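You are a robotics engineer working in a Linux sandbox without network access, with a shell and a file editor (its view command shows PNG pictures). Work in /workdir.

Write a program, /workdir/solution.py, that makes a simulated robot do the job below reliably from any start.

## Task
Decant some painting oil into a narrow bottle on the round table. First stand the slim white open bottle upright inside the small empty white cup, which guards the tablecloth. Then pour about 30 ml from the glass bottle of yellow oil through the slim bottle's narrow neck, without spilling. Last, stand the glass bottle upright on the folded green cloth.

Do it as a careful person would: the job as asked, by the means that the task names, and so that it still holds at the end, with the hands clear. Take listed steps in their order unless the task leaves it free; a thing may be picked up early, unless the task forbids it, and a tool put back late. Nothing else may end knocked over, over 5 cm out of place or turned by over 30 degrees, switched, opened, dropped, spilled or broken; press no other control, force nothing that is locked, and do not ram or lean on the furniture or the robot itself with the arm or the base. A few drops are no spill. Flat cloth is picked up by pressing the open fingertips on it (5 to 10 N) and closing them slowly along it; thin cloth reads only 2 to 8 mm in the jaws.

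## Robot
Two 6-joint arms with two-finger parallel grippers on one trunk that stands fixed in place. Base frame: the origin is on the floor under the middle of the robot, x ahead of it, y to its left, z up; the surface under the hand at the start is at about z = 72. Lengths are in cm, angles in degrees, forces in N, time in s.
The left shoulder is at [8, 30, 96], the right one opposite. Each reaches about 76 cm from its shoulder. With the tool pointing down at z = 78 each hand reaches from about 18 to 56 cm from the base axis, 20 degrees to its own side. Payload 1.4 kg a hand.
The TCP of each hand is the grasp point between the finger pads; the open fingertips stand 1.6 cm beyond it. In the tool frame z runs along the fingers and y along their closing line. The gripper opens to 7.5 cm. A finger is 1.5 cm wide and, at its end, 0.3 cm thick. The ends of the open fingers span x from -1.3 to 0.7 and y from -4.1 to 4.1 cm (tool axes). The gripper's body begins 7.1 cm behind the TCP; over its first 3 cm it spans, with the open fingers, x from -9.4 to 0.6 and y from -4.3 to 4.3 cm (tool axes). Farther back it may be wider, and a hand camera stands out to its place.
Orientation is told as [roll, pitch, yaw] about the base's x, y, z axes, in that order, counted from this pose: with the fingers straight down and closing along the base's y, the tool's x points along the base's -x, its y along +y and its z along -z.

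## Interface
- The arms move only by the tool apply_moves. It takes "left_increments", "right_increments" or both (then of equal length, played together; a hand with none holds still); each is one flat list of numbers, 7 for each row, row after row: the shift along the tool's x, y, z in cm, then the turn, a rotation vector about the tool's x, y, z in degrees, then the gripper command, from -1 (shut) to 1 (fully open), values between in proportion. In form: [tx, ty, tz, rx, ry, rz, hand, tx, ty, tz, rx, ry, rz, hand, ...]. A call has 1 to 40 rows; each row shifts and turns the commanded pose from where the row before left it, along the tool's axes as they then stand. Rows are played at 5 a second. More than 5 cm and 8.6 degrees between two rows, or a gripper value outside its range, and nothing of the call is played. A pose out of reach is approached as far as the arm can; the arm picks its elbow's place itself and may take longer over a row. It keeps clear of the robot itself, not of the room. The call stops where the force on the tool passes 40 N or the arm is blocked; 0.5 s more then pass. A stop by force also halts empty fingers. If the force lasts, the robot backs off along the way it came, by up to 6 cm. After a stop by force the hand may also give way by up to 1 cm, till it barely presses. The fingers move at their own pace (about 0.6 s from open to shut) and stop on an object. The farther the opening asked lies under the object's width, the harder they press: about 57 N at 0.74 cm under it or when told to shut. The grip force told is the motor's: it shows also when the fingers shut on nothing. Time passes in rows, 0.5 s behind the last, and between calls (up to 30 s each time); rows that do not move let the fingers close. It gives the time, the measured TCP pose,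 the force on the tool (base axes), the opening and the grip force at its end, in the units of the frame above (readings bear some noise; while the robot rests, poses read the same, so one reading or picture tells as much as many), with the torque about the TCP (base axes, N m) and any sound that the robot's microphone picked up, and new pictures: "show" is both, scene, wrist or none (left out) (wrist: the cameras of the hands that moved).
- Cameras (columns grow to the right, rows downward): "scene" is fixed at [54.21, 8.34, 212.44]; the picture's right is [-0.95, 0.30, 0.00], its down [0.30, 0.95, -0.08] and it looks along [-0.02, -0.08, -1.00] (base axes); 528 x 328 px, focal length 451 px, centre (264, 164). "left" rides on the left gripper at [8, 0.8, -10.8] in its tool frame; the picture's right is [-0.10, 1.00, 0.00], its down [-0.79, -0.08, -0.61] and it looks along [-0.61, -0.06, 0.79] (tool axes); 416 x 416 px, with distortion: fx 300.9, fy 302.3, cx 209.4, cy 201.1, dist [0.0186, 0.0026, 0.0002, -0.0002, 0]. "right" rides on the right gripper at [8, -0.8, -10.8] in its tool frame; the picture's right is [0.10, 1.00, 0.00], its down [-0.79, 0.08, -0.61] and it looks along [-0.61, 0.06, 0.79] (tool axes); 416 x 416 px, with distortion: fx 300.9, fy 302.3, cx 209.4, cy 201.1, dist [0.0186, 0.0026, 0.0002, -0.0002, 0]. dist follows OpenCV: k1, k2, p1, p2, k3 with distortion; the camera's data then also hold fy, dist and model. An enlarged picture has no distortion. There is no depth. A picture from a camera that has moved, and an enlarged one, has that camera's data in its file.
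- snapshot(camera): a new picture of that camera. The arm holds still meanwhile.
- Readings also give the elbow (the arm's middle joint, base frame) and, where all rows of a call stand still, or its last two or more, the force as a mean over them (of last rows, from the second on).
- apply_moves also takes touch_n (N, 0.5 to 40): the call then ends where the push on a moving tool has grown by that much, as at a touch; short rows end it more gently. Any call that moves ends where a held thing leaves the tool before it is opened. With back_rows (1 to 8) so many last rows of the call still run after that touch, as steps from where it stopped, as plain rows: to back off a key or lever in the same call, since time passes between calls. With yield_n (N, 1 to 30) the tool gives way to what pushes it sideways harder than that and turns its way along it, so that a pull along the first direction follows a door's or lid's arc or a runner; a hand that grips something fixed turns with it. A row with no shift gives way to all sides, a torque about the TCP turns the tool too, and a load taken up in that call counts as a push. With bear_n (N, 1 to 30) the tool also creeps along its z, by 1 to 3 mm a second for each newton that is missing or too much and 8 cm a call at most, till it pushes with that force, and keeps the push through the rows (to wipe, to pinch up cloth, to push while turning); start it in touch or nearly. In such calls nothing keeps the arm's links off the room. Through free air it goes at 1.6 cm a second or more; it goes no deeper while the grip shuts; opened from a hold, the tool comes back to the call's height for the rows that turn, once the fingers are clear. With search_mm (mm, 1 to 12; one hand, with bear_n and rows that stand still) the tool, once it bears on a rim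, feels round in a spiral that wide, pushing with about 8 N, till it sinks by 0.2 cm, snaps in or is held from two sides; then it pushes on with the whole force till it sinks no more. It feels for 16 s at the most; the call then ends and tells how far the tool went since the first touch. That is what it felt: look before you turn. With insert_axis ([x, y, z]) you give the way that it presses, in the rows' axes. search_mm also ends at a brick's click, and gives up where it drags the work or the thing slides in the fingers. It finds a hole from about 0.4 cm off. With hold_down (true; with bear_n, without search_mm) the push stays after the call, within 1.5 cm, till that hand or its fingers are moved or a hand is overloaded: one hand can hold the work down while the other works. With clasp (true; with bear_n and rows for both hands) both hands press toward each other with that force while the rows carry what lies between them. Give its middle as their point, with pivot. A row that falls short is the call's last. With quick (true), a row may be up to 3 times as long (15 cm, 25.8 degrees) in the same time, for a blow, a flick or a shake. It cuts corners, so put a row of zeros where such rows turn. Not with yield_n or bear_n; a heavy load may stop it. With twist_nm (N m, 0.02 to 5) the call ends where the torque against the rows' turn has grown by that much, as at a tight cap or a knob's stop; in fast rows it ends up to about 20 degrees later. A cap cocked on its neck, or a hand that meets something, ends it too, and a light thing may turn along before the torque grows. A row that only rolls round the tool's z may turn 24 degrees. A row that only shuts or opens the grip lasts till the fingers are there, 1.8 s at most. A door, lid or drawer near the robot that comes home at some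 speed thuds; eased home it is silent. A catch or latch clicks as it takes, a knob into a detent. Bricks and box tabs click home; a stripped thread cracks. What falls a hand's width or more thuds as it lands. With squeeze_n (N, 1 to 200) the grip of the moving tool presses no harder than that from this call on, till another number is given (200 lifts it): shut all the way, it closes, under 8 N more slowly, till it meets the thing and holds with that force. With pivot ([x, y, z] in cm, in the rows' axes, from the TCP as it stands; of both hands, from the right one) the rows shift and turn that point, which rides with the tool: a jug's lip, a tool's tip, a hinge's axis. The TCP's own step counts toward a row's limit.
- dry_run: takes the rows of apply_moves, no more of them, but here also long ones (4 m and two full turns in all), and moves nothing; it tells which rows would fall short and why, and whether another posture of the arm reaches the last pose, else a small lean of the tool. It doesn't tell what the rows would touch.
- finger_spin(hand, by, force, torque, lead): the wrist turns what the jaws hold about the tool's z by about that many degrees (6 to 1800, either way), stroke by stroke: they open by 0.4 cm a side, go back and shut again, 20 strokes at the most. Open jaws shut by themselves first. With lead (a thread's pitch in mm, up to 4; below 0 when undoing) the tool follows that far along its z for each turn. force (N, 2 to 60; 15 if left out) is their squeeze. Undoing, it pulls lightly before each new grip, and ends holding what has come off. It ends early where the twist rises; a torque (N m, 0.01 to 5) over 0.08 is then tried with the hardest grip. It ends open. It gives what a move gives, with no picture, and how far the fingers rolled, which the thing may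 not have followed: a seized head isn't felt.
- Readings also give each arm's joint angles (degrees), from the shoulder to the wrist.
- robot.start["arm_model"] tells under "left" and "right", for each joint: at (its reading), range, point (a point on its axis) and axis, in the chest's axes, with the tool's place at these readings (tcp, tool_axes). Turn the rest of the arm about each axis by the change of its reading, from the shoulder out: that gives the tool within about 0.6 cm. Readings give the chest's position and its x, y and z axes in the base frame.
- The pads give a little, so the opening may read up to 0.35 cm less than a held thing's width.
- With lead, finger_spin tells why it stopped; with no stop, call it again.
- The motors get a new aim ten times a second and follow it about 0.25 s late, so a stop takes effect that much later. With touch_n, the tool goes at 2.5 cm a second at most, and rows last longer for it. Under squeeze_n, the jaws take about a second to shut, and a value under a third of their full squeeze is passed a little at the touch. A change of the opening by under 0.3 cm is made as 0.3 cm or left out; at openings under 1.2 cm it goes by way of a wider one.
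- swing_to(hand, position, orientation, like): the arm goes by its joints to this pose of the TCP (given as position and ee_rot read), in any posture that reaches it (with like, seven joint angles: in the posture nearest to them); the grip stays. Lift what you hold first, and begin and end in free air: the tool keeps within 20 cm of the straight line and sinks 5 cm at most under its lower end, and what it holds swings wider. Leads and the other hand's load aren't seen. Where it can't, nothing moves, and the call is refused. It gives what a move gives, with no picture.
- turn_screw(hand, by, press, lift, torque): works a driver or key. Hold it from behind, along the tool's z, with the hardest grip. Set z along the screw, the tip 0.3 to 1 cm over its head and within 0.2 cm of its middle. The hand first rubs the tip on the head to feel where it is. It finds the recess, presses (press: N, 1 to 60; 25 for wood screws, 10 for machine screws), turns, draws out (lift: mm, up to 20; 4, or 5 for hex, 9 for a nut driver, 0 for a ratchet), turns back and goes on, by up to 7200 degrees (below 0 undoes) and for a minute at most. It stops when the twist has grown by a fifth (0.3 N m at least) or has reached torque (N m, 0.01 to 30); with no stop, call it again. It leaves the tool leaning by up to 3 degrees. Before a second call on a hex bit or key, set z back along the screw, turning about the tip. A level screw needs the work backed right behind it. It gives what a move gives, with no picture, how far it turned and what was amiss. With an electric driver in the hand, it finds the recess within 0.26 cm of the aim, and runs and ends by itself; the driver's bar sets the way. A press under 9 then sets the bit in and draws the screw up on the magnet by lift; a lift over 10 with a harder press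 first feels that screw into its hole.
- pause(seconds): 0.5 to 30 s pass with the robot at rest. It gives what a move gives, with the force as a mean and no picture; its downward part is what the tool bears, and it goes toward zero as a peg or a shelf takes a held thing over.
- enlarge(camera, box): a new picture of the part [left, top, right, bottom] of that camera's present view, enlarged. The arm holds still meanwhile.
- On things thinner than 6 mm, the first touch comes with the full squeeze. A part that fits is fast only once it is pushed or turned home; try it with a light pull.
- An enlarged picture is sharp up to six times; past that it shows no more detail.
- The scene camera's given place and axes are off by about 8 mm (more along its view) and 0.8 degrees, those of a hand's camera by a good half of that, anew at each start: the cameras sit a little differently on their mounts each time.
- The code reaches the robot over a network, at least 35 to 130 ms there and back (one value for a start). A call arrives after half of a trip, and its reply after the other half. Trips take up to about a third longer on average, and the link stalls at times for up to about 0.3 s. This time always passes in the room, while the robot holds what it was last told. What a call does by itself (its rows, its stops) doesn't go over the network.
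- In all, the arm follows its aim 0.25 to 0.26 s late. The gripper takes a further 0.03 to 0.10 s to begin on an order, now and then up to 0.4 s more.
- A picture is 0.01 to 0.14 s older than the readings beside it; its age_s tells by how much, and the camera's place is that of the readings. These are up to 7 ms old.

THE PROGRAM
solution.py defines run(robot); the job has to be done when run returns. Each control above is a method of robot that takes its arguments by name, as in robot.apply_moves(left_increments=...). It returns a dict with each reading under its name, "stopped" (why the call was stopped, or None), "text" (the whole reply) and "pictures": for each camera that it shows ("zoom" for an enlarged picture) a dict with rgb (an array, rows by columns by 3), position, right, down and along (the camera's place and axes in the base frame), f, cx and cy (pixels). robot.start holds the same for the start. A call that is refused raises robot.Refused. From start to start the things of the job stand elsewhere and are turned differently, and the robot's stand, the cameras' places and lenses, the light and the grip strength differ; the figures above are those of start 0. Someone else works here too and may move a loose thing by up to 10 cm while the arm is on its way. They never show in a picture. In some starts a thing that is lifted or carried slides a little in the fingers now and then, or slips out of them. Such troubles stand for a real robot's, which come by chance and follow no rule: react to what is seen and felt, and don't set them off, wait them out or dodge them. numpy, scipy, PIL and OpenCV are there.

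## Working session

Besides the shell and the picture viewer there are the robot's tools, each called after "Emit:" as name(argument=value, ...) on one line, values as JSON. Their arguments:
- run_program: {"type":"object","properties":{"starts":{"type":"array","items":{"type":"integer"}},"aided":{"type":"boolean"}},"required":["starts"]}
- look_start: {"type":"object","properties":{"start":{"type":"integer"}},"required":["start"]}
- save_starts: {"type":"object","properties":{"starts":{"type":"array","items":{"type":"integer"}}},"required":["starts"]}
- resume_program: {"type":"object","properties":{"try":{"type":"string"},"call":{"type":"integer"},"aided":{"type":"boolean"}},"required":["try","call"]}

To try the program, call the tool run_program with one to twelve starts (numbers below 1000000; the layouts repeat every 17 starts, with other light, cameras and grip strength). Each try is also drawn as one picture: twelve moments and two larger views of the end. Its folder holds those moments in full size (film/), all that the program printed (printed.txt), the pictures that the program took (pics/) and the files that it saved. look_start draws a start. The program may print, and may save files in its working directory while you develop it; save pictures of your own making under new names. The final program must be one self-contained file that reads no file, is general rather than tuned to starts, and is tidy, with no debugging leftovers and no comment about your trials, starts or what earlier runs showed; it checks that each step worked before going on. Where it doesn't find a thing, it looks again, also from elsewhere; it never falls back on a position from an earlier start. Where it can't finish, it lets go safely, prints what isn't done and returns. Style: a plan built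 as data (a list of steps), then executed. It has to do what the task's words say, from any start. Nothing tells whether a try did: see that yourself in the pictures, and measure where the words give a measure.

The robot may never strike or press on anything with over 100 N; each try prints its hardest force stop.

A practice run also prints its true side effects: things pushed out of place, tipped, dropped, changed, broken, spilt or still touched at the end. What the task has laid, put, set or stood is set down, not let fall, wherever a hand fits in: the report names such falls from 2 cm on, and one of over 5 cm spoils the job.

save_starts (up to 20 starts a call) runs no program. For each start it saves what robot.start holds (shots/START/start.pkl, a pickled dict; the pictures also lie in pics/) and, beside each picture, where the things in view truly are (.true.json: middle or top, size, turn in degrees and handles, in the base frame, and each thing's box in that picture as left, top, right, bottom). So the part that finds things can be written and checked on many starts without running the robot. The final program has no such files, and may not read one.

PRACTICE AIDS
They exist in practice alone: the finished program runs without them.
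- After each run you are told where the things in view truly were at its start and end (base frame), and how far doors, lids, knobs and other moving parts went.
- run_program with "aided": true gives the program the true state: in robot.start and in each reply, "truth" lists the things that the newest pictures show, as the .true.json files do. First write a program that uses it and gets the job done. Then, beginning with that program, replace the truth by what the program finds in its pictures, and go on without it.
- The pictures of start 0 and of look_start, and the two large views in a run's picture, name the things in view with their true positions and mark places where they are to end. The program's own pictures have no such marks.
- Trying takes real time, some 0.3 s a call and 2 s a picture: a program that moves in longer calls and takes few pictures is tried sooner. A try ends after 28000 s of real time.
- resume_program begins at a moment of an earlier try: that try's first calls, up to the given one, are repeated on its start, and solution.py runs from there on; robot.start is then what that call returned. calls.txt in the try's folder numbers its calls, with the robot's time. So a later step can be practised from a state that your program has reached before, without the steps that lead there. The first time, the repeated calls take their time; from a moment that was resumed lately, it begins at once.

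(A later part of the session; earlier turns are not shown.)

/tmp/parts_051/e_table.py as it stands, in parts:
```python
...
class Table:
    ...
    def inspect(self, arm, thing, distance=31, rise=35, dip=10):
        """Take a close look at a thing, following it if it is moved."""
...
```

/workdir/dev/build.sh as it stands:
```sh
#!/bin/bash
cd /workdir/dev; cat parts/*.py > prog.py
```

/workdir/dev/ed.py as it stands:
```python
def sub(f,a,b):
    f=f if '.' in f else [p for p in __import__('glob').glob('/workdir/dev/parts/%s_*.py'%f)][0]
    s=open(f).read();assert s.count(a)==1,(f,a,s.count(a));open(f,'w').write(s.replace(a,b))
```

```bash
cd /workdir/dev; export PYTHONPATH=.:$PYTHONPATH; for r in 120 205 239 163 146 174; do echo == $r; grep -E "AIM|GAUGE|##|STANCE" ../runs/051_start$r/trace.txt | cut -c1-170 | awk '/AIM/{print} /##/{print} /STANCE/{print}' | sed -e 's/mouth \[[^]]*\]//' | tail -32 | head -27; done | cut -c1-130
```

```text
== 120
0 t0 ## find the things
1 t0 ## pick up the slim bottle
14 t25 ## stand the slim bottle in the cup
33 t58 ## see that it stands upright
35 t61 ## pick up the oil bottle
49 t90 ## pour 30 ml into the slim bottle
54 t98 STANCE 150 25 52 watch [-5.86 28.7  -0.33]
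58 t111 AIM gap [-1.55  1.1   1.86] tilt 51.2  true [-1.72  1.11  1.96] tilt 52
61 t114 AIM gap [-0.23  0.09  1.64] tilt 56.7  true [-0.16 -0.02  1.87] tilt 58
64 t117 AIM gap [-0.06  0.07  1.6 ] tilt 61.4  true [ 0.11 -0.01  1.78] tilt 63
67 t119 AIM gap [-0.17 -0.03  1.03] tilt 64.0  true [-0.05 -0.07  1.23] tilt 65
70 t121 AIM gap [0.05 0.04 0.52] tilt 65.6  true [ 0.07 -0.13  0.59] tilt 67
73 t123 AIM gap [-0.28  0.09  1.01] tilt 67.2  true [-0.15 -0.02  1.14] tilt 69
75 t123 AIM gap [-0.28  0.09  1.  ] tilt 67.2  true [-0.15 -0.02  1.14] tilt 69
77 t126 AIM gap [0.19 0.06 0.93] tilt 69.3  true [ 0.34 -0.14  0.89] tilt 71
80 t128 AIM gap [0.03 0.06 1.05] tilt 70.9  true [ 0.12 -0.07  1.14] tilt 73
83 t130 AIM gap [-0.29 -0.09  1.49] tilt 72.9  true [-0.2  -0.33  1.59] tilt 75
86 t132 AIM gap [-0.24  0.    1.56] tilt 73.3  true [-0.16 -0.2   1.69] tilt 75
89 t134 AIM gap [-0.27 -0.09  1.21] tilt 73.8  true [-0.24 -0.29  1.27] tilt 76
92 t136 AIM gap [ 0.09 -0.13  1.76] tilt 74.6  true [ 0.14 -0.48  1.97] tilt 76
95 t137 AIM gap [-0.22 -0.    1.45] tilt 75.1  true [-0.09 -0.3   1.54] tilt 77
98 t139 AIM gap [-0.25  0.06  1.21] tilt 75.7  true [-0.14 -0.24  1.44] tilt 77
101 t142 AIM gap [-0.28 -0.08  1.61] tilt 76.5  true [-0.17 -0.36  1.71] tilt 78
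104 t143 AIM gap [-0.18 -0.01  1.07] tilt 76.1  true [-0.14 -0.25  1.11] tilt 78
107 t145 AIM gap [-0.07 -0.08  1.34] tilt 76.1  true [ 0.05 -0.3   1.41] tilt 78
110 t146 AIM gap [-0.13 -0.02  1.37] tilt 76.1  true [-0.09 -0.32  1.51] tilt 78
116 t153 AIM gap [-0.29  0.22  1.22] tilt 69.6  true [-0.15  0.05  1.39] tilt 71
== 205
1 t0 ## pick up the slim bottle
14 t25 ## stand the slim bottle in the cup
34 t60 ## see that it stands upright
36 t63 ## pick up the oil bottle
50 t92 ## pour 30 ml into the slim bottle
55 t100 STANCE 150 25 52 watch [-6.11 28.84 -1.07]
59 t113 AIM gap [-1.19  1.21  1.5 ] tilt 51.2  true [-1.27  1.2   1.54] tilt 53
62 t116 AIM gap [-0.26  0.03  2.49] tilt 54.6  true [-0.21 -0.05  2.7 ] tilt 56
65 t118 AIM gap [-0.05  0.08  1.6 ] tilt 60.3  true [0.06 0.02 1.82] tilt 61
68 t120 AIM gap [-0.2   0.08  1.3 ] tilt 64.7  true [-0.1  -0.09  1.41] tilt 66
71 t122 AIM gap [-0.08  0.16  0.7 ] tilt 65.6  true [-0.03  0.06  0.79] tilt 67
74 t125 AIM gap [-0.27 -0.06  1.28] tilt 68.1  true [-0.11 -0.25  1.42] tilt 70
76 t125 AIM gap [-0.31 -0.07  1.32] tilt 68.1  true [-0.19 -0.17  1.44] tilt 69
78 t127 AIM gap [ 0.02 -0.12  1.56] tilt 70.5  true [ 0.11 -0.35  1.57] tilt 72
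81 t130 AIM gap [-0.13  0.1   0.86] tilt 72.3  true [-0.05 -0.05  1.02] tilt 74
84 t132 AIM gap [-0.05  0.02  1.11] tilt 73.6  true [ 0.06 -0.21  1.29] tilt 75
87 t134 AIM gap [-0.08  0.02  1.11] tilt 74.0  true [-0.06 -0.18  1.17] tilt 76
90 t136 AIM gap [-0.22  0.    1.35] tilt 74.6  true [-0.15 -0.22  1.57] tilt 76
93 t138 AIM gap [-0.1  -0.07  1.42] tilt 75.2  true [ 0.04 -0.27  1.54] tilt 77
96 t140 AIM gap [-0.13  0.07  1.28] tilt 75.6  true [ 0.04 -0.13  1.41] tilt 78
99 t142 AIM gap [-0.25 -0.04  1.47] tilt 76.4  true [ 0.   -0.23  1.61] tilt 78
102 t144 AIM gap [-0.18 -0.13  1.81] tilt 76.7  true [-0.03 -0.38  1.89] tilt 79
105 t146 AIM gap [-0.02 -0.09  1.37] tilt 76.5  true [ 0.14 -0.34  1.51] tilt 78
108 t148 AIM gap [-0.29  0.09  1.33] tilt 76.5  true [-0.14 -0.23  1.51] tilt 78
111 t150 AIM gap [-0.22  0.    1.33] tilt 76.6  true [-0.22 -0.27  1.51] tilt 78
114 t152 AIM gap [-0.29 -0.09  1.81] tilt 76.9  true [-0.12 -0.43  1.99] tilt 79
120 t158 AIM gap [-0.06  0.08  1.3 ] tilt 70.2  true [-0.04 -0.13  1.47] tilt 72
== 239
74 t120 AIM gap [-0.06  0.23  0.55] tilt 67.3  true [0.08 0.15 0.62] tilt 70
76 t122 AIM gap [-0.21  0.15  1.56] tilt 70.2  true [ 0.07 -0.06  1.74] tilt 73
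79 t124 AIM gap [0.06 0.19 0.67] tilt 71.5  true [0.12 0.02 0.82] tilt 74
82 t126 AIM gap [-0.11  0.23  0.77] tilt 72.7  true [0.1  0.14 0.77] tilt 76
85 t128 AIM gap [-0.08  0.16  0.75] tilt 73.4  true [ 0.06 -0.02  0.87] tilt 76
88 t130 AIM gap [0.06 0.38 0.44] tilt 73.4  true [0.18 0.17 0.57] tilt 76
91 t132 AIM gap [-0.08  0.28  0.27] tilt 74.4  true [0.14 0.14 0.34] tilt 77
94 t134 AIM gap [0.04 0.28 0.78] tilt 75.0  true [0.1  0.16 0.94] tilt 77
97 t136 AIM gap [-0.09  0.36  0.35] tilt 75.3  true [0.06 0.18 0.41] tilt 78
100 t137 AIM gap [-0.05  0.53  0.32] tilt 75.9  true [0.18 0.37 0.51] tilt 78
103 t139 AIM gap [0.17 0.87 0.73] tilt 74.9  true [0.04 0.63 0.84] tilt 77
108 t146 AIM gap [-0.13  0.31  0.33] tilt 66.8  true [-0.03  0.14  0.44] tilt 69
111 t148 AIM gap [-0.37  0.28  0.44] tilt 68.7  true [-0.2   0.12  0.59] tilt 71
114 t150 AIM gap [-0.02  0.18  0.97] tilt 70.4  true [ 0.16 -0.05  0.94] tilt 73
117 t152 AIM gap [0.15 0.26 0.28] tilt 71.4  true [0.21 0.08 0.32] tilt 74
119 t152 AIM gap [0.15 0.25 0.27] tilt 71.4  true [0.21 0.08 0.32] tilt 74
121 t154 AIM gap [-0.34  0.27  0.92] tilt 71.7  true [-0.24  0.06  1.12] tilt 74
123 t156 AIM gap [-0.2   0.31  0.9 ] tilt 71.6  true [-0.02  0.06  1.02] tilt 74
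125 t157 AIM gap [-0.17  0.22  0.82] tilt 71.5  true [-0.02  0.07  0.92] tilt 74
127 t159 AIM gap [0.43 0.04 0.54] tilt 74.0  true [ 0.38 -0.15  0.67] tilt 76
130 t161 AIM gap [-0.18  0.3   0.17] tilt 74.4  true [0.02 0.09 0.24] tilt 77
133 t163 AIM gap [-0.05  0.07  0.84] tilt 75.4  true [ 0.17 -0.18  0.91] tilt 78
136 t165 AIM gap [ 0.09 -0.04  1.33] tilt 76.2  true [-0.03 -0.37  1.39] tilt 79
139 t167 AIM gap [-0.4  -0.05  1.49] tilt 76.1  true [-0.25 -0.4   1.59] tilt 79
142 t169 AIM gap [ 0.02 -0.    0.98] tilt 76.8  true [ 0.01 -0.26  1.09] tilt 79
145 t171 AIM gap [ 0.11 -0.    1.57] tilt 77.2  true [ 0.06 -0.4   1.56] tilt 80
151 t177 AIM gap [-0.24  0.21  0.88] tilt 69.6  true [-0.14  0.08  0.97] tilt 72
== 163
0 t0 ## find the things
1 t0 ## pick up the slim bottle
14 t26 ## stand the slim bottle in the cup
36 t67 ## see that it stands upright
38 t70 ## pick up the oil bottle
52 t99 ## pour 30 ml into the slim bottle
57 t108 STANCE 150 15 64 watch [-2.84 27.37 -0.63]
61 t118 AIM gap [ 1.73 -0.02  4.34] tilt 63.4  true [1.79 0.31 4.7 ] tilt 62
64 t121 AIM gap [-0.34  0.26  1.25] tilt 67.8  true [-0.2   0.5   1.39] tilt 67
67 t123 AIM gap [-0.16  0.2   1.09] tilt 69.0  true [-0.12  0.48  1.07] tilt 68
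70 t125 AIM gap [-0.05  0.2   0.83] tilt 70.0  true [0.05 0.44 0.94] tilt 69
72 t125 AIM gap [-0.03  0.18  0.85] tilt 70.0  true [0.05 0.44 0.94] tilt 69
74 t127 AIM gap [0.14 0.06 0.78] tilt 73.1  true [0.25 0.29 0.87] tilt 72
77 t129 AIM gap [ 0.06 -0.13  1.33] tilt 75.3  true [-0.02  0.09  1.42] tilt 74
80 t131 AIM gap [-0.16  0.01  1.11] tilt 76.3  true [-0.19  0.21  1.19] tilt 75
83 t133 AIM gap [-0.15  0.14  0.91] tilt 76.9  true [-0.15  0.36  1.09] tilt 75
86 t136 AIM gap [-0.24 -0.08  1.53] tilt 77.7  true [-0.26  0.2   1.67] tilt 76
89 t138 AIM gap [-0.32 -0.03  1.42] tilt 78.2  true [-0.26  0.23  1.44] tilt 77
92 t140 AIM gap [-0.29 -0.07  1.78] tilt 79.0  true [-0.16  0.21  1.91] tilt 78
95 t141 AIM gap [-0.16  0.09  1.27] tilt 78.5  true [0.   0.33 1.44] tilt 77
98 t143 AIM gap [-0.19  0.05  1.13] tilt 79.3  true [-0.13  0.34  1.31] tilt 78
101 t145 AIM gap [-0.12 -0.1   1.65] tilt 80.4  true [-0.02  0.21  1.89] tilt 79
107 t151 AIM gap [-0.09 -0.    1.35] tilt 72.7  true [-0.12  0.2   1.59] tilt 71
110 t154 AIM gap [-0.2   0.02  1.5 ] tilt 74.4  true [-0.08  0.21  1.74] tilt 73
113 t156 AIM gap [-0.24 -0.    1.45] tilt 75.8  true [-0.12  0.29  1.72] tilt 74
115 t159 ## stand the oil bottle on the cloth
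131 t184 ## take the hands clear
== 146
1 t0 ## pick up the slim bottle
14 t26 ## stand the slim bottle in the cup
38 t71 ## see that it stands upright
40 t74 ## pick up the oil bottle
54 t103 ## pour 30 ml into the slim bottle
59 t112 STANCE 150 15 64 watch [-2.95 27.79 -0.95]
64 t132 AIM gap [1.43 0.24 4.81] tilt 63.3  true [1.43 0.56 5.1 ] tilt 62
67 t135 AIM gap [-0.2   0.09  2.4 ] tilt 70.8  true [-0.13  0.31  2.64] tilt 69
70 t137 AIM gap [-0.11  0.15  1.8 ] tilt 74.6  true [-0.04  0.4   1.94] tilt 73
73 t139 AIM gap [-0.29  0.07  1.44] tilt 77.2  true [-0.19  0.22  1.69] tilt 75
76 t141 AIM gap [-0.02 -0.07  1.48] tilt 78.4  true [0.05 0.2  1.67] tilt 76
79 t142 AIM gap [ 0.09 -0.02  1.06] tilt 79.0  true [0.05 0.24 1.24] tilt 77
81 t142 AIM gap [ 0.11 -0.03  1.07] tilt 79.0  true [0.05 0.24 1.24] tilt 77
83 t144 AIM gap [-0.11  0.1   1.16] tilt 79.3  true [-0.08  0.31  1.31] tilt 78
85 t146 AIM gap [-0.33  0.21  1.04] tilt 81.4  true [-0.26  0.46  1.06] tilt 80
88 t148 AIM gap [-0.23  0.18  0.98] tilt 82.9  true [-0.17  0.42  1.13] tilt 81
91 t150 AIM gap [-0.16  0.1   0.97] tilt 83.8  true [-0.04  0.39  1.01] tilt 82
94 t152 AIM gap [ 0.1  -0.07  1.17] tilt 84.9  true [0.11 0.14 1.28] tilt 83
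97 t154 AIM gap [-0.03 -0.03  1.32] tilt 85.3  true [-0.03  0.18  1.35] tilt 84
100 t156 AIM gap [-0.07 -0.06  1.35] tilt 85.9  true [-0.12  0.15  1.45] tilt 84
103 t158 AIM gap [-0.22 -0.05  1.56] tilt 86.7  true [-0.27  0.15  1.63] tilt 85
106 t160 AIM gap [-0.21 -0.04  1.45] tilt 86.7  true [-0.27  0.17  1.53] tilt 85
109 t162 AIM gap [-0.15  0.17  0.98] tilt 86.7  true [-0.19  0.45  1.03] tilt 85
112 t164 AIM gap [-0.05 -0.02  1.27] tilt 86.7  true [-0.09  0.26  1.33] tilt 85
115 t166 AIM gap [-0.08  0.03  1.09] tilt 86.5  true [-0.04  0.18  1.13] tilt 85
118 t168 AIM gap [-0.14 -0.15  1.8 ] tilt 86.9  true [-0.17  0.05  1.93] tilt 85
124 t175 AIM gap [-0.47 -0.03  1.51] tilt 80.0  true [-0.44  0.2   1.71] tilt 78
== 174
0 t0 ## find the things
1 t0 ## pick up the slim bottle
14 t29 ## stand the slim bottle in the cup
36 t70 ## see that it stands upright
38 t74 ## pick up the oil bottle
52 t102 ## pour 30 ml into the slim bottle
57 t110 STANCE 165 5 58 watch [-9.89 25.76 -0.68]
62 t130 AIM gap [ 0.57 -0.6   3.21] tilt 56.6  true [ 0.59 -0.45  3.5 ] tilt 56
65 t133 AIM gap [-0.17  0.17  1.23] tilt 61.6  true [-0.21  0.34  1.32] tilt 61
68 t135 AIM gap [0.01 0.05 0.79] tilt 63.7  true [0.02 0.19 0.88] tilt 63
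71 t137 AIM gap [-0.23 -0.03  1.17] tilt 66.3  true [-0.14  0.06  1.31] tilt 66
74 t138 AIM gap [-0.06  0.05  0.45] tilt 66.6  true [0.13 0.17 0.61] tilt 66
76 t138 AIM gap [-0.06  0.05  0.44] tilt 66.6  true [0.13 0.17 0.61] tilt 66
78 t140 AIM gap [-0.23  0.02  1.28] tilt 70.0  true [-0.05  0.05  1.44] tilt 69
81 t142 AIM gap [-0.08  0.09  1.17] tilt 71.3  true [0.07 0.15 1.29] tilt 71
84 t144 AIM gap [-0.21  0.08  1.29] tilt 72.5  true [-0.01  0.16  1.27] tilt 72
87 t146 AIM gap [-0.09  0.09  0.91] tilt 73.2  true [0.08 0.13 0.94] tilt 73
90 t147 AIM gap [-0.09  0.04  1.28] tilt 74.2  true [-0.08  0.12  1.32] tilt 74
93 t149 AIM gap [-0.25  0.03  1.38] tilt 75.0  true [-0.17  0.08  1.42] tilt 74
96 t151 AIM gap [-0.22 -0.03  1.37] tilt 75.4  true [-0.16  0.11  1.49] tilt 75
99 t153 AIM gap [-0.28  0.09  1.58] tilt 75.7  true [-0.16  0.22  1.69] tilt 75
102 t154 AIM gap [ 0.09 -0.06  0.98] tilt 75.4  true [0.28 0.03 1.09] tilt 75
105 t156 AIM gap [-0.19 -0.17  1.69] tilt 77.4  true [ 0.01 -0.05  1.84] tilt 77
108 t158 AIM gap [-0.21  0.13  1.23] tilt 76.3  true [0.02 0.24 1.27] tilt 76
114 t164 AIM gap [-0.2  -0.04  1.68] tilt 70.6  true [-0.05  0.12  1.72] tilt 70
117 t166 AIM gap [-0.15  0.04  1.42] tilt 71.8  true [-0.03  0.16  1.69] tilt 71
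120 t168 AIM gap [-0.17  0.    1.36] tilt 72.9  true [-0.11  0.09  1.67] tilt 72
```

```bash
cd /workdir/dev; grep -E "GAP|^[0-9]+ t[0-9]+ r |AIM" ../runs/051_start239/trace.txt | awk '$1>=56 && $1<=152' | sed -e 's/mouth \[[^]]*\]//' | cut -c1-200 | head -100; sed -n 545,625p prog.py
```

```text
56 t104   GAP 3.0 cm 1.7 lead 2.2 q [ 0.  -0.4 -1.3 -0.7  1.9  0.3] sag [ 0.  -1.1 -0.7 -1.2  2.1  0.2] trim [-0.1  0.   0.1] [-0.2 -0.   0. ] F [1.9, 0.8, -4.1]
57 t110   GAP 5.6 cm 3.5 lead 4.0 q [-0.  -0.9 -1.1 -3.5  0.2  0.5] sag [ 0.  -1.6 -1.  -3.7  0.2  0.5] trim [-0.1  0.   0.1] [-0.2 -0.   0. ] F [8.5, 5.5, -2.9]
57 t110 r 49 at [62.8 12.3 88.9] err [-0.37 -0.17 -0.96] dq [ 0.   0.2  0.6  0.8  0.  -0.1] sl 11 op 5.62 T [63.5 11.1 86.6] 59
58 t110 AIM gap [-1.5   0.95  1.64] tilt 57.4  true [-1.51  0.8   1.85] tilt 59
60 t112   GAP 5.8 cm 3.6 lead 4.5 q [-0.1 -0.4 -2.  -3.4  0.1  0.3] sag [ 0.  -1.6 -1.  -3.8  0.1  0.5] trim [-0.2 -0.3 -0.4] [-0.3 -0.2 -0.2] F [4.6, 3.5, -2.6]
60 t112 r 4 at [61.8 13.6 89.1] err [-0.5  -0.11 -0.77] dq [ 0.2 -0.4  1.4  0.3  0.1  0.2] sl 12 op 5.62 T [62.6 12.5 86.7] 63
61 t112 AIM gap [0.08 0.14 1.36] tilt 60.5  true [0.14 0.07 1.48] tilt 63
63 t114   GAP 5.8 cm 3.7 lead 4.6 q [-0.  -1.3 -0.8 -3.6 -0.2  0.4] sag [ 0.  -1.6 -1.  -3.9  0.   0.5] trim [ 0.1 -0.6 -0.6] [-0.2 -0.8 -0.3] F [8.1, 6.4, -2.6]
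63 t114 r 3 at [62.1 13.5 88.9] err [-0.21 -0.1  -1.  ] dq [-0.   0.6  0.3  0.3  0.2 -0. ] sl 14 op 5.62 T [62.9 12.4 86.5] 67
64 t114 AIM gap [-0.12  0.26  0.72] tilt 64.0  true [-0.03  0.19  0.79] tilt 67
66 t116   GAP 5.6 cm 4.0 lead 4.8 q [-0.1 -1.2 -1.6 -2.7 -0.   0.3] sag [ 0.  -1.6 -1.  -3.9 -0.1  0.5] trim [-0.3 -0.7 -0.8] [-0.3 -1.  -0.4] F [3.9, 3.0, -0.9]
66 t116 r 2 at [62.  13.5 88.7] err [-0.24 -0.1  -1.15] dq [ 0.1  0.5  1.1 -0.7 -0.1  0.2] sl 15 op 5.62 T [62.9 12.3 86.3] 69
67 t116 AIM gap [-0.34  0.2   0.27] tilt 66.1  true [-0.16  0.14  0.34] tilt 69
69 t118   GAP 5.2 cm 3.2 lead 4.6 q [ 0.  -0.9 -0.7 -3.4 -0.1  0.6] sag [ 0.  -1.6 -1.  -3.9 -0.1  0.5] trim [-0.6 -1.  -0.4] [-0.5 -1.6 -0.2] F [4.2, 3.6, -1.7]
69 t118 r 2 at [62.  13.6 89.5] err [-0.04 -0.15 -0.44] dq [-0.1  0.2  0.1  0.3  0.  -0.3] sl 16 op 5.62 T [62.7 12.6 87.1] 70
70 t118 AIM gap [0.17 0.09 0.92] tilt 67.7  true [ 0.32 -0.03  1.02] tilt 70
72 t118 AIM gap [0.17 0.08 0.93] tilt 67.7  true [ 0.32 -0.03  1.02] tilt 70
73 t120   GAP 5.8 cm 3.6 lead 4.7 q [-0.  -0.7 -1.5 -3.4 -0.1  0.4] sag [ 0.  -1.6 -1.  -3.9 -0.1  0.5] trim [-0.7 -1.  -0.5] [-0.5 -1.6 -0.3] F [4.2, 3.6, -2.8]
73 t120 r 1 at [62.  13.3 89.2] err [-0.25 -0.22 -0.78] dq [-0.  -0.   0.9  0.2  0.   0.1] sl 15 op 5.62 T [62.8 12.3 86.8] 70
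74 t120 AIM gap [-0.06  0.23  0.55] tilt 67.3  true [0.08 0.15 0.62] tilt 70
75 t122   GAP 4.7 cm 2.7 lead 4.8 q [-0.1 -0.2 -1.4 -3.1 -0.1  0.4] sag [ 0.  -1.6 -1.  -4.  -0.1  0.5] trim [-0.7 -1.6 -0.6] [-0.5 -1.9 -0.4] F [-0.6, 1.6, 0.1]
75 t122 r 2 at [62.2 13.5 90.5] err [-0.15 -0.03  0.16] dq [ 0.1 -0.6  0.8 -0.3 -0.   0.1] sl 16 op 5.62 T [63.  12.5 88.2] 73
76 t122 AIM gap [-0.21  0.15  1.56] tilt 70.2  true [ 0.07 -0.06  1.74] tilt 73
78 t124   GAP 5.3 cm 3.5 lead 4.8 q [-0.1 -0.6 -1.9 -2.8  0.   0.2] sag [ 0.  -1.6 -1.  -4.  -0.1  0.6] trim [-0.3 -1.8 -0.5] [-0.4 -2.4 -0.3] F [2.8, 2.1, -3.0]
78 t124 r 2 at [62.  13.4 89.8] err [-0.21 -0.22 -0.67] dq [ 0.  -0.1  1.3 -0.5 -0.2  0.2] sl 16 op 5.62 T [62.9 12.4 87.4] 74
79 t124 AIM gap [0.06 0.19 0.67] tilt 71.5  true [0.12 0.02 0.82] tilt 74
81 t126   GAP 5.4 cm 3.4 lead 4.6 q [-0.1 -0.7 -1.5 -3.  -0.1  0.5] sag [ 0.  -1.6 -1.  -4.  -0.1  0.6] trim [-0.3 -2.1 -0.2] [-0.3 -2.5 -0.1] F [-3.4, -2.1, -2.1]
81 t126 r 1 at [62.1 13.3 90.1] err [-0.22 -0.14 -0.62] dq [ 0.  -0.   0.9 -0.1 -0.  -0.2] sl 17 op 5.62 T [62.9 12.3 87.6] 76
82 t126 AIM gap [-0.11  0.23  0.77] tilt 72.7  true [0.1  0.14 0.77] tilt 76
84 t128   GAP 5.2 cm 3.3 lead 4.6 q [-0.1 -0.8 -1.2 -3.   0.2  0.6] sag [ 0.  -1.6 -1.  -4.  -0.1  0.6] trim [-0.2 -2.5 -0.1] [-0.3 -2.5 -0.1] F [0.9, 0.5, -1.8]
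84 t128 r 1 at [62.1 13.4 90.2] err [-0.13 -0.14 -0.58] dq [ 0.   0.1  0.6 -0.1 -0.3 -0.1] sl 17 op 5.62 T [63.  12.4 87.7] 76
85 t128 AIM gap [-0.08  0.16  0.75] tilt 73.4  true [ 0.06 -0.02  0.87] tilt 76
87 t130   GAP 5.7 cm 3.8 lead 4.5 q [-0.1 -0.6 -2.1 -2.9 -0.1  0.3] sag [ 0.  -1.6 -1.  -4.  -0.1  0.6] trim [-0.3 -2.5 -0. ] [-0.3 -2.5 -0. ] F [5.2, 3.6, -1.0]
87 t130 r 1 at [61.9 13.2 89.8] err [-0.36 -0.27 -1.  ] dq [-0.  -0.2  1.6 -0.2  0.1  0.2] sl 17 op 5.62 T [62.8 12.3 87.4] 76
88 t130 AIM gap [0.06 0.38 0.44] tilt 73.4  true [0.18 0.17 0.57] tilt 76
90 t132   GAP 6.0 cm 3.9 lead 4.4 q [-0.1 -0.7 -1.9 -3.3 -0.1  0.4] sag [ 0.  -1.6 -1.  -4.  -0.2  0.6] trim [-0.2 -2.5  0.1] [-0.3 -2.5  0. ] F [0.4, 0.6, -2.2]
90 t132 r 1 at [62.  13.2 89.8] err [-0.36 -0.32 -1.15] dq [-0.  -0.   1.3  0.3  0.1  0.1] sl 17 op 5.62 T [62.8 12.2 87.3] 77
91 t132 AIM gap [-0.08  0.28  0.27] tilt 74.4  true [0.14 0.14 0.34] tilt 77
93 t134   GAP 5.5 cm 3.5 lead 4.6 q [-0.2 -0.5 -1.9 -2.9 -0.1  0.5] sag [ 0.  -1.6 -1.  -4.1 -0.1  0.5] trim [-0.2 -2.5 -0.1] [-0.3 -2.5 -0.1] F [-5.6, -4.1, -1.5]
93 t134 r 1 at [61.9 13.4 90.3] err [-0.35 -0.11 -0.68] dq [ 0.1 -0.2  1.3 -0.3  0.1 -0.1] sl 17 op 5.62 T [62.9 12.3 87.9] 77
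94 t134 AIM gap [0.04 0.28 0.78] tilt 75.0  true [0.1  0.16 0.94] tilt 77
96 t136   GAP 5.4 cm 3.7 lead 4.5 q [ 0.  -0.7 -2.1 -2.6  0.2  0.2] sag [ 0.  -1.6 -1.  -4.1 -0.1  0.5] trim [-0.1 -2.5  0.1] [-0.2 -2.5  0. ] F [0.3, 0.3, -2.4]
96 t136 r 1 at [62.  13.1 90. ] err [-0.17 -0.43 -0.93] dq [-0.1 -0.1  1.5 -0.4 -0.3  0.2] sl 18 op 5.62 T [62.9 12.2 87.5] 78
97 t136 AIM gap [-0.09  0.36  0.35] tilt 75.3  true [0.06 0.18 0.41] tilt 78
99 t137   GAP 6.1 cm 3.9 lead 4.2 q [-0.1 -0.5 -2.1 -3.3 -0.   0.6] sag [ 0.  -1.6 -1.1 -4.1 -0.1  0.6] trim [-0.1 -2.5  0.3] [-0.2 -2.5  0.1] F [3.3, 3.0, -1.4]
99 t137 r 1 at [61.9 13.  90. ] err [-0.45 -0.38 -1.15] dq [-0.  -0.3  1.6  0.5  0.1 -0.2] sl 18 op 5.62 T [62.7 12.1 87.6] 78
100 t137 AIM gap [-0.05  0.53  0.32] tilt 75.9  true [0.18 0.37 0.51] tilt 78
102 t139   GAP 5.7 cm 3.6 lead 4.4 q [ 0.2 -0.6 -1.6 -3.3 -0.1  0.5] sag [ 0.  -1.6 -1.1 -4.1 -0.2  0.5] trim [ 0.1 -2.5  0.2] [-0.1 -2.5 -0.2] F [-6.4, -5.2, -1.6]
102 t139 r 1 at [62.1 13.  90.2] err [-0.15 -0.47 -0.97] dq [-0.2 -0.   1.1  0.3  0.1 -0.1] sl 18 op 5.62 T [62.9 12.2 87.8] 77
103 t139 AIM gap [0.17 0.87 0.73] tilt 74.9  true [0.04 0.63 0.84] tilt 77
104 t141   GAP 5.8 cm 3.9 lead 4.3 q [-0.  -0.7 -2.2 -2.7 -0.   0.5] sag [ 0.  -1.6 -1.  -3.8 -0.1  0.6] trim [ 0.1 -2.5 -0. ] [-0.1 -2.5 -0.3] F [8.9, 6.4, -3.9]
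104 t141 r 6 at [61.9 13.1 88.2] err [-0.44 -0.26 -1.26] dq [ 0.   0.   1.7 -0.2  0.1 -0. ] sl 14 op 5.62 T [62.8 12.  85.7] 66
107 t146   GAP 5.5 cm 3.6 lead 4.3 q [-0.  -0.8 -1.7 -2.8 -0.2  0.3] sag [ 0.  -1.6 -1.  -3.9 -0.1  0.6] trim [ 0.1 -2.5  0. ] [-0.1 -2.5 -0.2] F [-3.0, -2.0, -3.7]
107 t146 r 3 at [62.1 13.2 88.8] err [-0.35 -0.14 -1.03] dq [ 0.   0.1  1.1 -0.1  0.2  0.2] sl 15 op 5.62 T [62.9 12.3 86.4] 69
108 t146 AIM gap [-0.13  0.31  0.33] tilt 66.8  true [-0.03  0.14  0.44] tilt 69
110 t148   GAP 5.4 cm 3.6 lead 4.4 q [ 0.1 -1.1 -1.1 -3.  -0.4  0.5] sag [ 0.  -1.6 -1.  -3.9 -0.2  0.6] trim [ 0.  -2.5  0. ] [-0.2 -2.5 -0.2] F [-1.4, -1.8, -2.7]
110 t148 r 2 at [62.2 13.2 89.2] err [-0.14 -0.18 -0.91] dq [-0.1  0.4  0.5  0.1  0.3 -0.1] sl 15 op 5.62 T [63.1 12.2 86.8] 71
111 t148 AIM gap [-0.37  0.28  0.44] tilt 68.7  true [-0.2   0.12  0.59] tilt 71
113 t150   GAP 5.1 cm 3.2 lead 4.5 q [ 0.1 -0.6 -1.5 -2.8 -0.3  0.5] sag [ 0.  -1.6 -1.  -4.  -0.2  0.6] trim [-0.2 -2.5  0. ] [-0.3 -2.5 -0.2] F [-7.0, -6.2, -2.1]
113 t150 r 2 at [62.  13.4 89.9] err [-0.17 -0.21 -0.51] dq [-0.  -0.2  1.  -0.1 -0.   0. ] sl 16 op 5.62 T [62.9 12.5 87.5] 73
114 t150 AIM gap [-0.02  0.18  0.97] tilt 70.4  true [ 0.16 -0.05  0.94] tilt 73
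116 t152   GAP 5.8 cm 3.8 lead 4.4 q [ 0.  -0.9 -1.5 -3.1 -0.4  0.5] sag [ 0.  -1.6 -1.  -4.  -0.2  0.6] trim [-0.1 -2.5  0.1] [-0.2 -2.5 -0.1] F [1.6, 1.1, -1.7]
116 t152 r 1 at [62.  13.3 89.3] err [-0.33 -0.2  -1.09] dq [ 0.   0.2  1.   0.2  0.1 -0. ] sl 16 op 5.62 T [62.8 12.4 86.9] 74
117 t152 AIM gap [0.15 0.26 0.28] tilt 71.4  true [0.21 0.08 0.32] tilt 74
119 t152 AIM gap [0.15 0.25 0.27] tilt 71.4  true [0.21 0.08 0.32] tilt 74
120 t154   GAP 5.1 cm 3.1 lead 4.5 q [ 0.2 -0.6 -1.2 -3.1 -0.4  0.6] sag [ 0.  -1.6 -1.  -4.  -0.2  0.6] trim [-0.1 -2.5 -0. ] [-0.2 -2.5 -0.2] F [5.8, 4.9, -3.0]
120 t154 r 1 at [62.3 13.1 90.1] err [-0.03 -0.29 -0.37] dq [-0.2 -0.1  0.6  0.   0.1 -0.1] sl 16 op 5.62 T [63.2 12.2 87.7] 74
121 t154 AIM gap [-0.34  0.27  0.92] tilt 71.7  true [-0.24  0.06  1.12] tilt 74
122 t156   GAP 5.6 cm 3.3 lead 4.5 q [ 0.1 -0.6 -1.2 -3.5 -0.3  0.6] sag [ 0.  -1.6 -1.  -4.  -0.2  0.6] trim [-0.1 -2.5 -0. ] [-0.2 -2.5 -0.2] F [2.8, 3.1, -2.0]
122 t156 r 1 at [62.1 13.3 90.1] err [-0.23 -0.2  -0.51] dq [ 0.  -0.2  0.7  0.5 -0.1 -0.1] sl 16 op 5.62 T [63.  12.3 87.6] 74
123 t156 AIM gap [-0.2   0.31  0.9 ] tilt 71.6  true [-0.02  0.06  1.02] tilt 74
124 t157   GAP 5.6 cm 3.4 lead 4.7 q [ 0.1 -0.6 -1.4 -3.4 -0.3  0.5] sag [ 0.  -1.6 -1.  -4.  -0.2  0.6] trim [-0.  -2.5 -0.2] [-0.1 -2.5 -0.5] F [4.1, 3.7, -0.9]
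124 t157 r 1 at [62.  13.4 90. ] err [-0.23 -0.16 -0.55] dq [ 0.  -0.1  0.8  0.2  0.   0.1] sl 16 op 5.62 T [63.  12.4 87.5] 74
125 t157 AIM gap [-0.17  0.22  0.82] tilt 71.5  true [-0.02  0.07  0.92] tilt 74
126 t159   GAP 5.5 cm 3.7 lead 4.8 q [-0.  -1.1 -1.5 -2.8 -0.2  0.3] sag [ 0.  -1.6 -1.  -4.  -0.3  0.6] trim [ 0.  -2.5 -0.3] [-0.  -2.5 -0.6] F [3.3, 4.2, -2.8]
126 t159 r 2 at [61.9 13.6 90. ] err [-0.25 -0.02 -0.92] dq [ 0.1  0.3  0.9 -0.6 -0.1  0.2] sl 17 op 5.62 T [62.8 12.7 87.5] 76
127 t159 AIM gap [0.43 0.04 0.54] tilt 74.0  true [ 0.38 -0.15  0.67] tilt 76
129 t161   GAP 5.5 cm 3.9 lead 4.5 q [-0.1 -1.  -2.  -2.4 -0.3  0.3] sag [ 0.  -1.6 -1.  -4.  -0.2  0.6] trim [-0.2 -2.5  0. ] [-0.1 -2.5 -0.4] F [-1.1, -1.4, -4.0]
129 t161 r 1 at [62.1 13.2 89.7] err [-0.37 -0.13 -1.2 ] dq [ 0.1  0.2  1.5 -0.6  0.1  0.2] sl 17 op 5.62 T [63.  12.3 87.2] 77
130 t161 AIM gap [-0.18  0.3   0.17] tilt 74.4  true [0.02 0.09 0.24] tilt 77
132 t163   GAP 4.9 cm 3.0 lead 4.1 q [-0.1 -1.1 -0.5 -3.2 -0.2  0.4] sag [ 0.  -1.6 -1.  -4.  -0.3  0.6] trim [-0.3 -2.5  0.4] [-0.2 -2.5 -0.2] F [4.5, 4.5, -2.2]
132 t163 r 1 at [62.1 13.5 90.5] err [-0.13 -0.01 -0.51] dq [ 0.1  0.3 -0.1  0.6 -0.1 -0.1] sl 17 op 5.62 T [63.  12.6 88. ] 78
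133 t163 AIM gap [-0.05  0.07  0.84] tilt 75.4  true [ 0.17 -0.18  0.91] tilt 78
135 t165   GAP 4.9 cm 2.7 lead 4.5 q [ 0.  -1.2  0.2 -3.6 -0.4  0.7] sag [ 0.  -1.6 -1.  -4.  -0.3  0.6] trim [-0.5 -2.4  0. ] [-0.3 -2.5 -0.4] F [1.9, 1.4, -1.0]
135 t165 r 1 at [62.3 13.6 91. ] err [ 0.1   0.04 -0.1 ] dq [-0.1  0.4 -0.8  0.6  0.2 -0.4] sl 17 op 5.62 T [63.3 12.7 88.6] 79
136 t165 AIM gap [ 0.09 -0.04  1.33] tilt 76.2  true [-0.03 -0.37  1.39] tilt 79
138 t167   GAP 4.9 cm 2.6 lead 4.9 q [ 0.1 -0.8 -0.  -3.8 -0.4  0.6] sag [ 0.  -1.6 -1.  -4.  -0.2  0.6] trim [-0.7 -2.2 -0.3] [-0.4 -2.  -0.6] F [-6.9, -5.6, -2.0]
138 t167 r 1 at [62.6 13.4 91.2] err [ 0.15 -0.04  0.2 ] dq [-0.1  0.1 -0.6  0.4  0.1 -0. ] sl 17 op 5.62 T [63.5 12.6 88.8] 79
139 t167 AIM gap [-0.4  -0.05  1.49] tilt 76.1  true [-0.25 -0.4   1.59] tilt 79
141 t169   GAP 5.4 cm 3.3 lead 5.2 q [-0.3 -0.8 -1.2 -3.2  0.1  0.5] sag [ 0.  -1.6 -1.  -4.  -0.3  0.6] trim [-0.7 -2.  -0.6] [-0.4 -1.6 -0.7] F [-7.3, -6.4, -1.5]
141 t169 r 1 at [62.1 13.6 90.8] err [-0.29  0.18 -0.35] dq [ 0.4  0.   0.6 -0.4 -0.4  0. ] sl 17 op 5.62 T [63.2 12.6 88.4] 79
142 t169 AIM gap [ 0.02 -0.    0.98] tilt 76.8  true [ 0.01 -0.26  1.09] tilt 79
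144 t171   GAP 4.5 cm 2.6 lead 4.9 q [-0.2 -0.3 -1.2 -2.6 -0.2  0.5] sag [ 0.  -1.6 -1.  -4.  -0.3  0.6] trim [-0.8 -2.2 -0.3] [-0.4 -2.  -0.6] F [-6.1, -4.5, 0.6]
144 t171 r 1 at [62.2 13.6 91.4] err [-0.08  0.05  0.23] dq [ 0.1 -0.4  0.6 -0.7  0.1  0. ] sl 17 op 5.62 T [63.2 12.7 89. ] 80
145 t171 AIM gap [ 0.11 -0.    1.57] tilt 77.2  true [ 0.06 -0.4   1.56] tilt 80
147 t173   GAP 5.0 cm 3.1 lead 4.5 q [-0.  -0.7 -1.2 -2.9 -0.3  0.5] sag [ 0.  -1.6 -1.  -3.9 -0.1  0.6] trim [-0.5 -2.5 -0.1] [-0.3 -2.2 -0.1] F [0.7, 0.0, -2.1]
147 t173 r 4 at [62.2 13.4 89.4] err [-0.07 -0.21 -0.43] dq [-0.1 -0.   0.6 -0.1  0.2  0. ] sl 15 op 5.62 T [63.  12.4 87.1] 69
150 t177   GAP 5.1 cm 3.3 lead 4.5 q [-0.1 -0.6 -1.6 -2.7 -0.2  0.4] sag [ 0.  -1.6 -1.  -3.9 -0.2  0.6] trim [-0.5 -2.5 -0.1] [-0.3 -2.4 -0.1] F [-11.1, -9.3, -1.3]
150 t177 r 2 at [62.1 13.4 89.7] err [-0.21 -0.12 -0.54] dq [ 0.  -0.1  1.  -0.3  0.   0.1] sl 15 op 5.62 T [63.1 12.4 87.3] 72
151 t177 AIM gap [-0.24  0.21  0.88] tilt 69.6  true [-0.14  0.08  0.97] tilt 72
        high = self.grasp.inverse().p[2] > self.held.grip_height + 1.4
        return high or self.astray or self.opening < self.width - 0.16

    def chain(self, q):
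        """The places of the shoulder, the elbow and the two wrist joints, and the tool's pose as read."""
        out = heading(q[0])
        across = np.array([-out[1], out[0], 0.0])
        slopes = np.radians(np.cumsum(q[1:4]) + [0, self.crook, 0])[:, None]
        links = np.sin(slopes) * out + np.cos(slopes) * UP
        points = np.cumsum([self.base + self.offset * out, *(self.lengths[:, None] * links)], 0)
        x = np.cos(slopes[2]) * out - np.sin(slopes[2]) * UP
        R = np.stack([x, across, links[2]], 1) @ turn(-q[4] * X) @ turn(q[5] * UP)
        return points, Pose(points[3] - R @ self.wrist, R)

    def pose_at(self, q):
        return self.chain(q)[1] @ self.bend

    def joints(self, pose):
        """The joint angles for a pose; for one out of reach, the elbow's falls below its range."""
        pose = pose @ self.bend.inverse()
        wrist = pose @ self.wrist - self.base
        out = heading(bearing(wrist))
        x, y, z = np.array([out, [-out[1], out[0], 0.0], UP]) @ pose.R
        slope = math.degrees(math.atan2(x[2], z[2])) % 360
        upper, fore, hand = self.lengths
        far, high = wrist @ out - self.offset - hand * sin(slope), wrist[2] - hand * cos(slope)
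        stretch = (far ** 2 + high ** 2 - upper ** 2 - fore ** 2) / (2 * upper * fore)
        fold = math.degrees(math.acos(np.clip(stretch, -1, 1)))
        shoulder = math.degrees(math.atan2(far, high) - math.atan2(fore * sin(fold), upper + fore * cos(fold)))
        elbow = fold - self.crook if fold > 0 else -20
        return np.array([bearing(wrist), shoulder, elbow, slope - shoulder - elbow,
                         math.degrees(math.asin(np.clip(y[2], -1, 1))), math.degrees(math.atan2(y[0], y[1]))])

    def slack(self, q):
        """How far, as an angle, the joints are from their limits and the elbow from straight."""
        return min((q - self.LOW).min(), (self.HIGH - q).min(), 0.5 * (q[2] + self.crook - 12))

    def spheres(self, q):
        """Rows of x, y, z and radius that cover the arm and what it holds."""
        points, pose = self.chain(q)
        pose = pose @ self.bend
        hand = hand_spheres(self.opening / 2)
        limbs = [points[i] + (points[i + 1] - points[i]) * k / 4 for i in (0, 1) for k in range(1, 5)] + [points[3]]
        rows = [np.column_stack([pose @ hand[:, :3], hand[:, 3]]), [(*p, 4.0) for p in limbs]]
        if self.held:
            r, load = self.held.radius, pose @ self.grasp
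            rows.append([(*load.at(h), r) for h in np.linspace(r / 2, self.held.height - r, 7)])
        return np.vstack(rows)

    def aiming(self, eye, target, dip, aside=0.0):
        """The pose that puts the camera at eye, with the target dip degrees below its axis and aside of it."""
        way = target - eye
        swerve = math.degrees(math.asin(min(0.9, max(-0.9, sin(aside) / cos(elevation(way))))))
        slope = elevation([apart(target, eye) * cos(swerve), 0, way[2]])
        R = hand_axes(bearing(way) + swerve, slope + dip + 90 - CAMERA_SLANT)
        return Pose(eye - R @ self.lens, R)

    def holding(self, foot):
        """The nearest pose that has the held thing upright with its foot at this place."""
        pose = self.pose_at(self.aim)
        load = pose @ self.grasp
        return pose.turned(np.degrees(np.cross(load.R[:, 2], UP)), load.p).moved(foot - load.p)

    def view(self, frame=None):
        """A new picture from the hand's camera, or of a part of it enlarged."""
        if frame is None:
            picture = self.link.call("snapshot", camera=self.side)["pictures"][self.side]
        else:
            picture = self.link.call("enlarge", camera=self.side, box=frame)["pictures"]["zoom"]
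        return View(picture, self.pose @ self.mount @ self.reading.inverse())

    def level_by(self, upright):
        """Take the lean that the camera finds in an upright thing to be the hand's own."""
        self.bend = Pose(R=self.reading.R.T @ upright.R.T @ self.pose.R)

    def line(self, goal, stride=1.2, swing=3.0, learn=True):
        self.follow([self.joints(pose) for pose in self.pose_at(self.aim).path_to(goal, stride, swing)], learn)

    def follow(self, path, learn=True):
        """Pass through these joint angles, leading each joint by what sag and friction take from it."""
        if min(map(self.slack, path)) < min(-3, self.slack(self.aim) - 1):
```

```bash
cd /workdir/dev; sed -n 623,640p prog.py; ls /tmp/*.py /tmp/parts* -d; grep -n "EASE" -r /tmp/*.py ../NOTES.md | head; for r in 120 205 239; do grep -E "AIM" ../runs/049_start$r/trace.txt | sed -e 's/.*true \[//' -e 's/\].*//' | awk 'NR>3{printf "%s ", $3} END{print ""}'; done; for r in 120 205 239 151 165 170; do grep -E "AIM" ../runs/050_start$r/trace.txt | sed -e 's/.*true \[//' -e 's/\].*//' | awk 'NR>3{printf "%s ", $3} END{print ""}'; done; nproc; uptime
```

```text
    def follow(self, path, learn=True):
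        """Pass through these joint angles, leading each joint by what sag and friction take from it."""
        if min(map(self.slack, path)) < min(-3, self.slack(self.aim) - 1):
            raise Trouble(f"the {self.side} hand's way is out of reach")
        for part in np.array_split(np.array(path), math.ceil(len(path) / 32)):
            last, way, commands = self.joints(self.pose), np.zeros(6), []
            for q in part:
                moving = np.abs(q - last) > 0.05
                way, last = np.where(moving, np.sign(q - last), way), np.where(moving, q, last)
                commands.append(self._lead(q, way))
            self.aim = part[-1]
            self._play(commands + [commands[-1], self._lead(self.aim)])
        if learn:
            miss = np.clip(self.aim - self.joints(self.pose), -1, 1) * (way != 0)
            self.trim = np.clip(self.trim + miss * np.where([way < 0, way > 0], 0.6, 0.3), -2.5, 2.5)

    def back_off(self):
        """Leave what is between the fingers, upward and back as far as the arm can."""
/tmp/a.py
/tmp/cues.py
/tmp/dbg.py
/tmp/e.py
/tmp/parts_039
/tmp/parts_040
/tmp/parts_044
/tmp/parts_047
/tmp/parts_051
/tmp/prog_051.py
/tmp/s.py
/tmp/solution_048.py
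/tmp/variants.py
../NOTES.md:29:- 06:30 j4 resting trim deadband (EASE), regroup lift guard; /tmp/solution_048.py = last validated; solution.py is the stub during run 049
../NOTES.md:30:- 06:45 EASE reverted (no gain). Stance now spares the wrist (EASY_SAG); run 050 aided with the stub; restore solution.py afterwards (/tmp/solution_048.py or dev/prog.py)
0.06 1.21 1.51 1.17 0.97 1.39 1.14 1.72 1.59 1.29 1.37 1.54 1.44 1.31 1.71 1.71 1.51 1.11 1.39 2.22 1.42 
1.21 0.67 1.34 1.34 0.87 1.12 1.29 1.17 1.37 1.34 1.24 1.54 1.71 1.39 1.41 1.29 2.09 1.24 1.69 
1.39 0.84 1.39 1.52 1.04 0.92 1.47 1.34 1.44 1.81 1.09 1.26 1.66 1.16 1.96 1.94 1.42 1.17 
0.41 1.19 0.84 0.84 1.19 1.32 1.29 1.39 2.17 1.34 1.41 1.49 1.51 2.11 1.69 1.76 2.04 1.52 1.27 
1.39 0.87 0.64 0.64 1.52 1.17 0.82 1.39 1.37 1.57 1.54 1.61 1.41 1.69 1.46 1.39 2.04 1.39 1.57 
1.49 1.24 1.02 1.02 1.14 1.29 1.67 1.44 1.24 1.31 0.51 0.99 1.96 0.86 1.16 2.04 2.04 1.44 
1.51 1.47 1.02 1.29 1.29 1.04 1.49 1.17 2.04 1.74 1.51 1.49 1.49 1.29 1.76 1.64 1.32 1.49 
1.99 1.22 1.07 1.04 1.04 1.17 1.14 1.14 1.41 1.59 1.46 1.06 1.43 1.31 1.23 1.02 1.19 1.24 
0.79 1.12 1.12 1.69 1.12 1.09 1.37 1.64 1.67 1.14 1.41 0.74 1.64 1.41 0.99 2.09 2.07 1.74 1.99 
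2
 08:19:09 up 37 min,  0 users,  load average: 0.15, 0.08, 0.07
```

```bash
cd /workdir/dev; cat > /tmp/e.py <<'E'
from ed import *
import inspect,ed
print(inspect.getsource(ed))
E
PYTHONPATH=.:$PYTHONPATH python /tmp/e.py; grep -n "np.maximum(trim" parts/*; grep -n "BRACED\|FRICTION" parts/*
```

```text
def sub(f,a,b):
    f=f if '.' in f else [p for p in __import__('glob').glob('/workdir/dev/parts/%s_*.py'%f)][0]
    s=open(f).read();assert s.count(a)==1,(f,a,s.count(a));open(f,'w').write(s.replace(a,b))

parts/d_arm.py:238:                trim[:, 1:3] = np.maximum(trim[:, 1:3], 0)
parts/d_arm.py:37:    FRICTION = np.array([0.17, 0.65, 0.42, 0.43, 0.23, 0.22])       # as the lag that it causes
parts/d_arm.py:38:    FRICTION_PER_KG = np.array([0.45, 1.6, 0.5, 1.7, 0.25, 0.1])
parts/d_arm.py:39:    BRACED = np.array([2.2, 2.2, 1.3, 2.2, 2.2, 2.2])               # from this sag on, a joint rests on its friction
parts/d_arm.py:234:        friction, sag, trim = self.FRICTION + self.mass * self.FRICTION_PER_KG, self.sag(q), self.trim
parts/d_arm.py:236:            way, trim = -np.clip(sag / self.BRACED, -1, 1), np.sort(trim, 0)
```

```bash
cd /workdir/dev; cat > /tmp/e.py <<'E'
from ed import *
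sub('d',"                trim[:, 1:3] = np.maximum(trim[:, 1:3], 0)\n","                trim[:, 1:3] = np.clip(0, trim[:, 1:3], trim[:, 1:3] + self.SLACK_TRIM)\n")
sub('d',"# from this sag on, a joint rests on its friction\n","# from this sag on, a joint rests on its friction\n    SLACK_TRIM = 0.9                        # at rest, friction stands in for this much of a lifting trim\n")
E
PYTHONPATH=.:$PYTHONPATH python /tmp/e.py; ./build.sh; sed -n 500,520p prog.py; python -c "
import numpy as np
t=np.array([[-2.5,-0.5],[0.4,-1.0]]);print(np.clip(0,t,t+0.9))
import prog"; awk 'length>120' prog.py
```

```text
    def __init__(self, link, side):
        self.link, self.side = link, side
        model, chest = link.readings["arm_model"][side], link.readings["chest position"]
        points, last_axis = np.add(model["point"], chest), np.array(model["axis"][6])
        wrist = points[6] + last_axis * ((points[5] - points[6]) @ last_axis)
        links = np.array([points[3] - points[1], points[4] - points[3], wrist - points[4]])
        self.base = np.array([points[0, 0], points[0, 1], points[1, 2]])
        self.offset = apart(points[0], points[1])
        self.lengths = np.linalg.norm(links, axis=1)
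        self.crook = 90 - elevation(links[1]) - model["at"][1] - model["at"][3]
        self.wrist = np.array(model["tool_axes"]) @ (wrist - chest - model["tcp"])
        self.bend = Pose()                  # from the tool as read to the tool as its camera finds it
        self.mount = Pose()                 # how far the camera sits off its given place
        self.trim = np.zeros((2, 6))        # learnt corrections for joints that turn back, and forth
        self.grip, self.held, self.grasp, self.mass, self.width = OPEN, None, None, 0.0, 0.0
        self.astray = False                 # the held thing was last not seen where it should be
        self.command, self.aim = self.reading, self.joints(self.reading)
        picture = link.readings["pictures"][side]
        with suppress(Trouble):
            fingers = View(picture).locate(FINGERS, self.pose, self.pose.p, (0.8, 0.8, 0.8, 0.3), *box(1.6, 1.6, 0.2))
            self.mount = Pose((self.pose.p - fingers.place) @ self.pose.R)
[[-1.6  0. ]
 [ 0.4 -0.1]]
```

```bash
cd /workdir; cp dev/prog.py solution.py; cp dev/prog.py /tmp/prog_052.py; rm -rf /tmp/parts_052; cp -r dev/parts /tmp/parts_052; python -c "import solution"
```

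```text
(no output)
```

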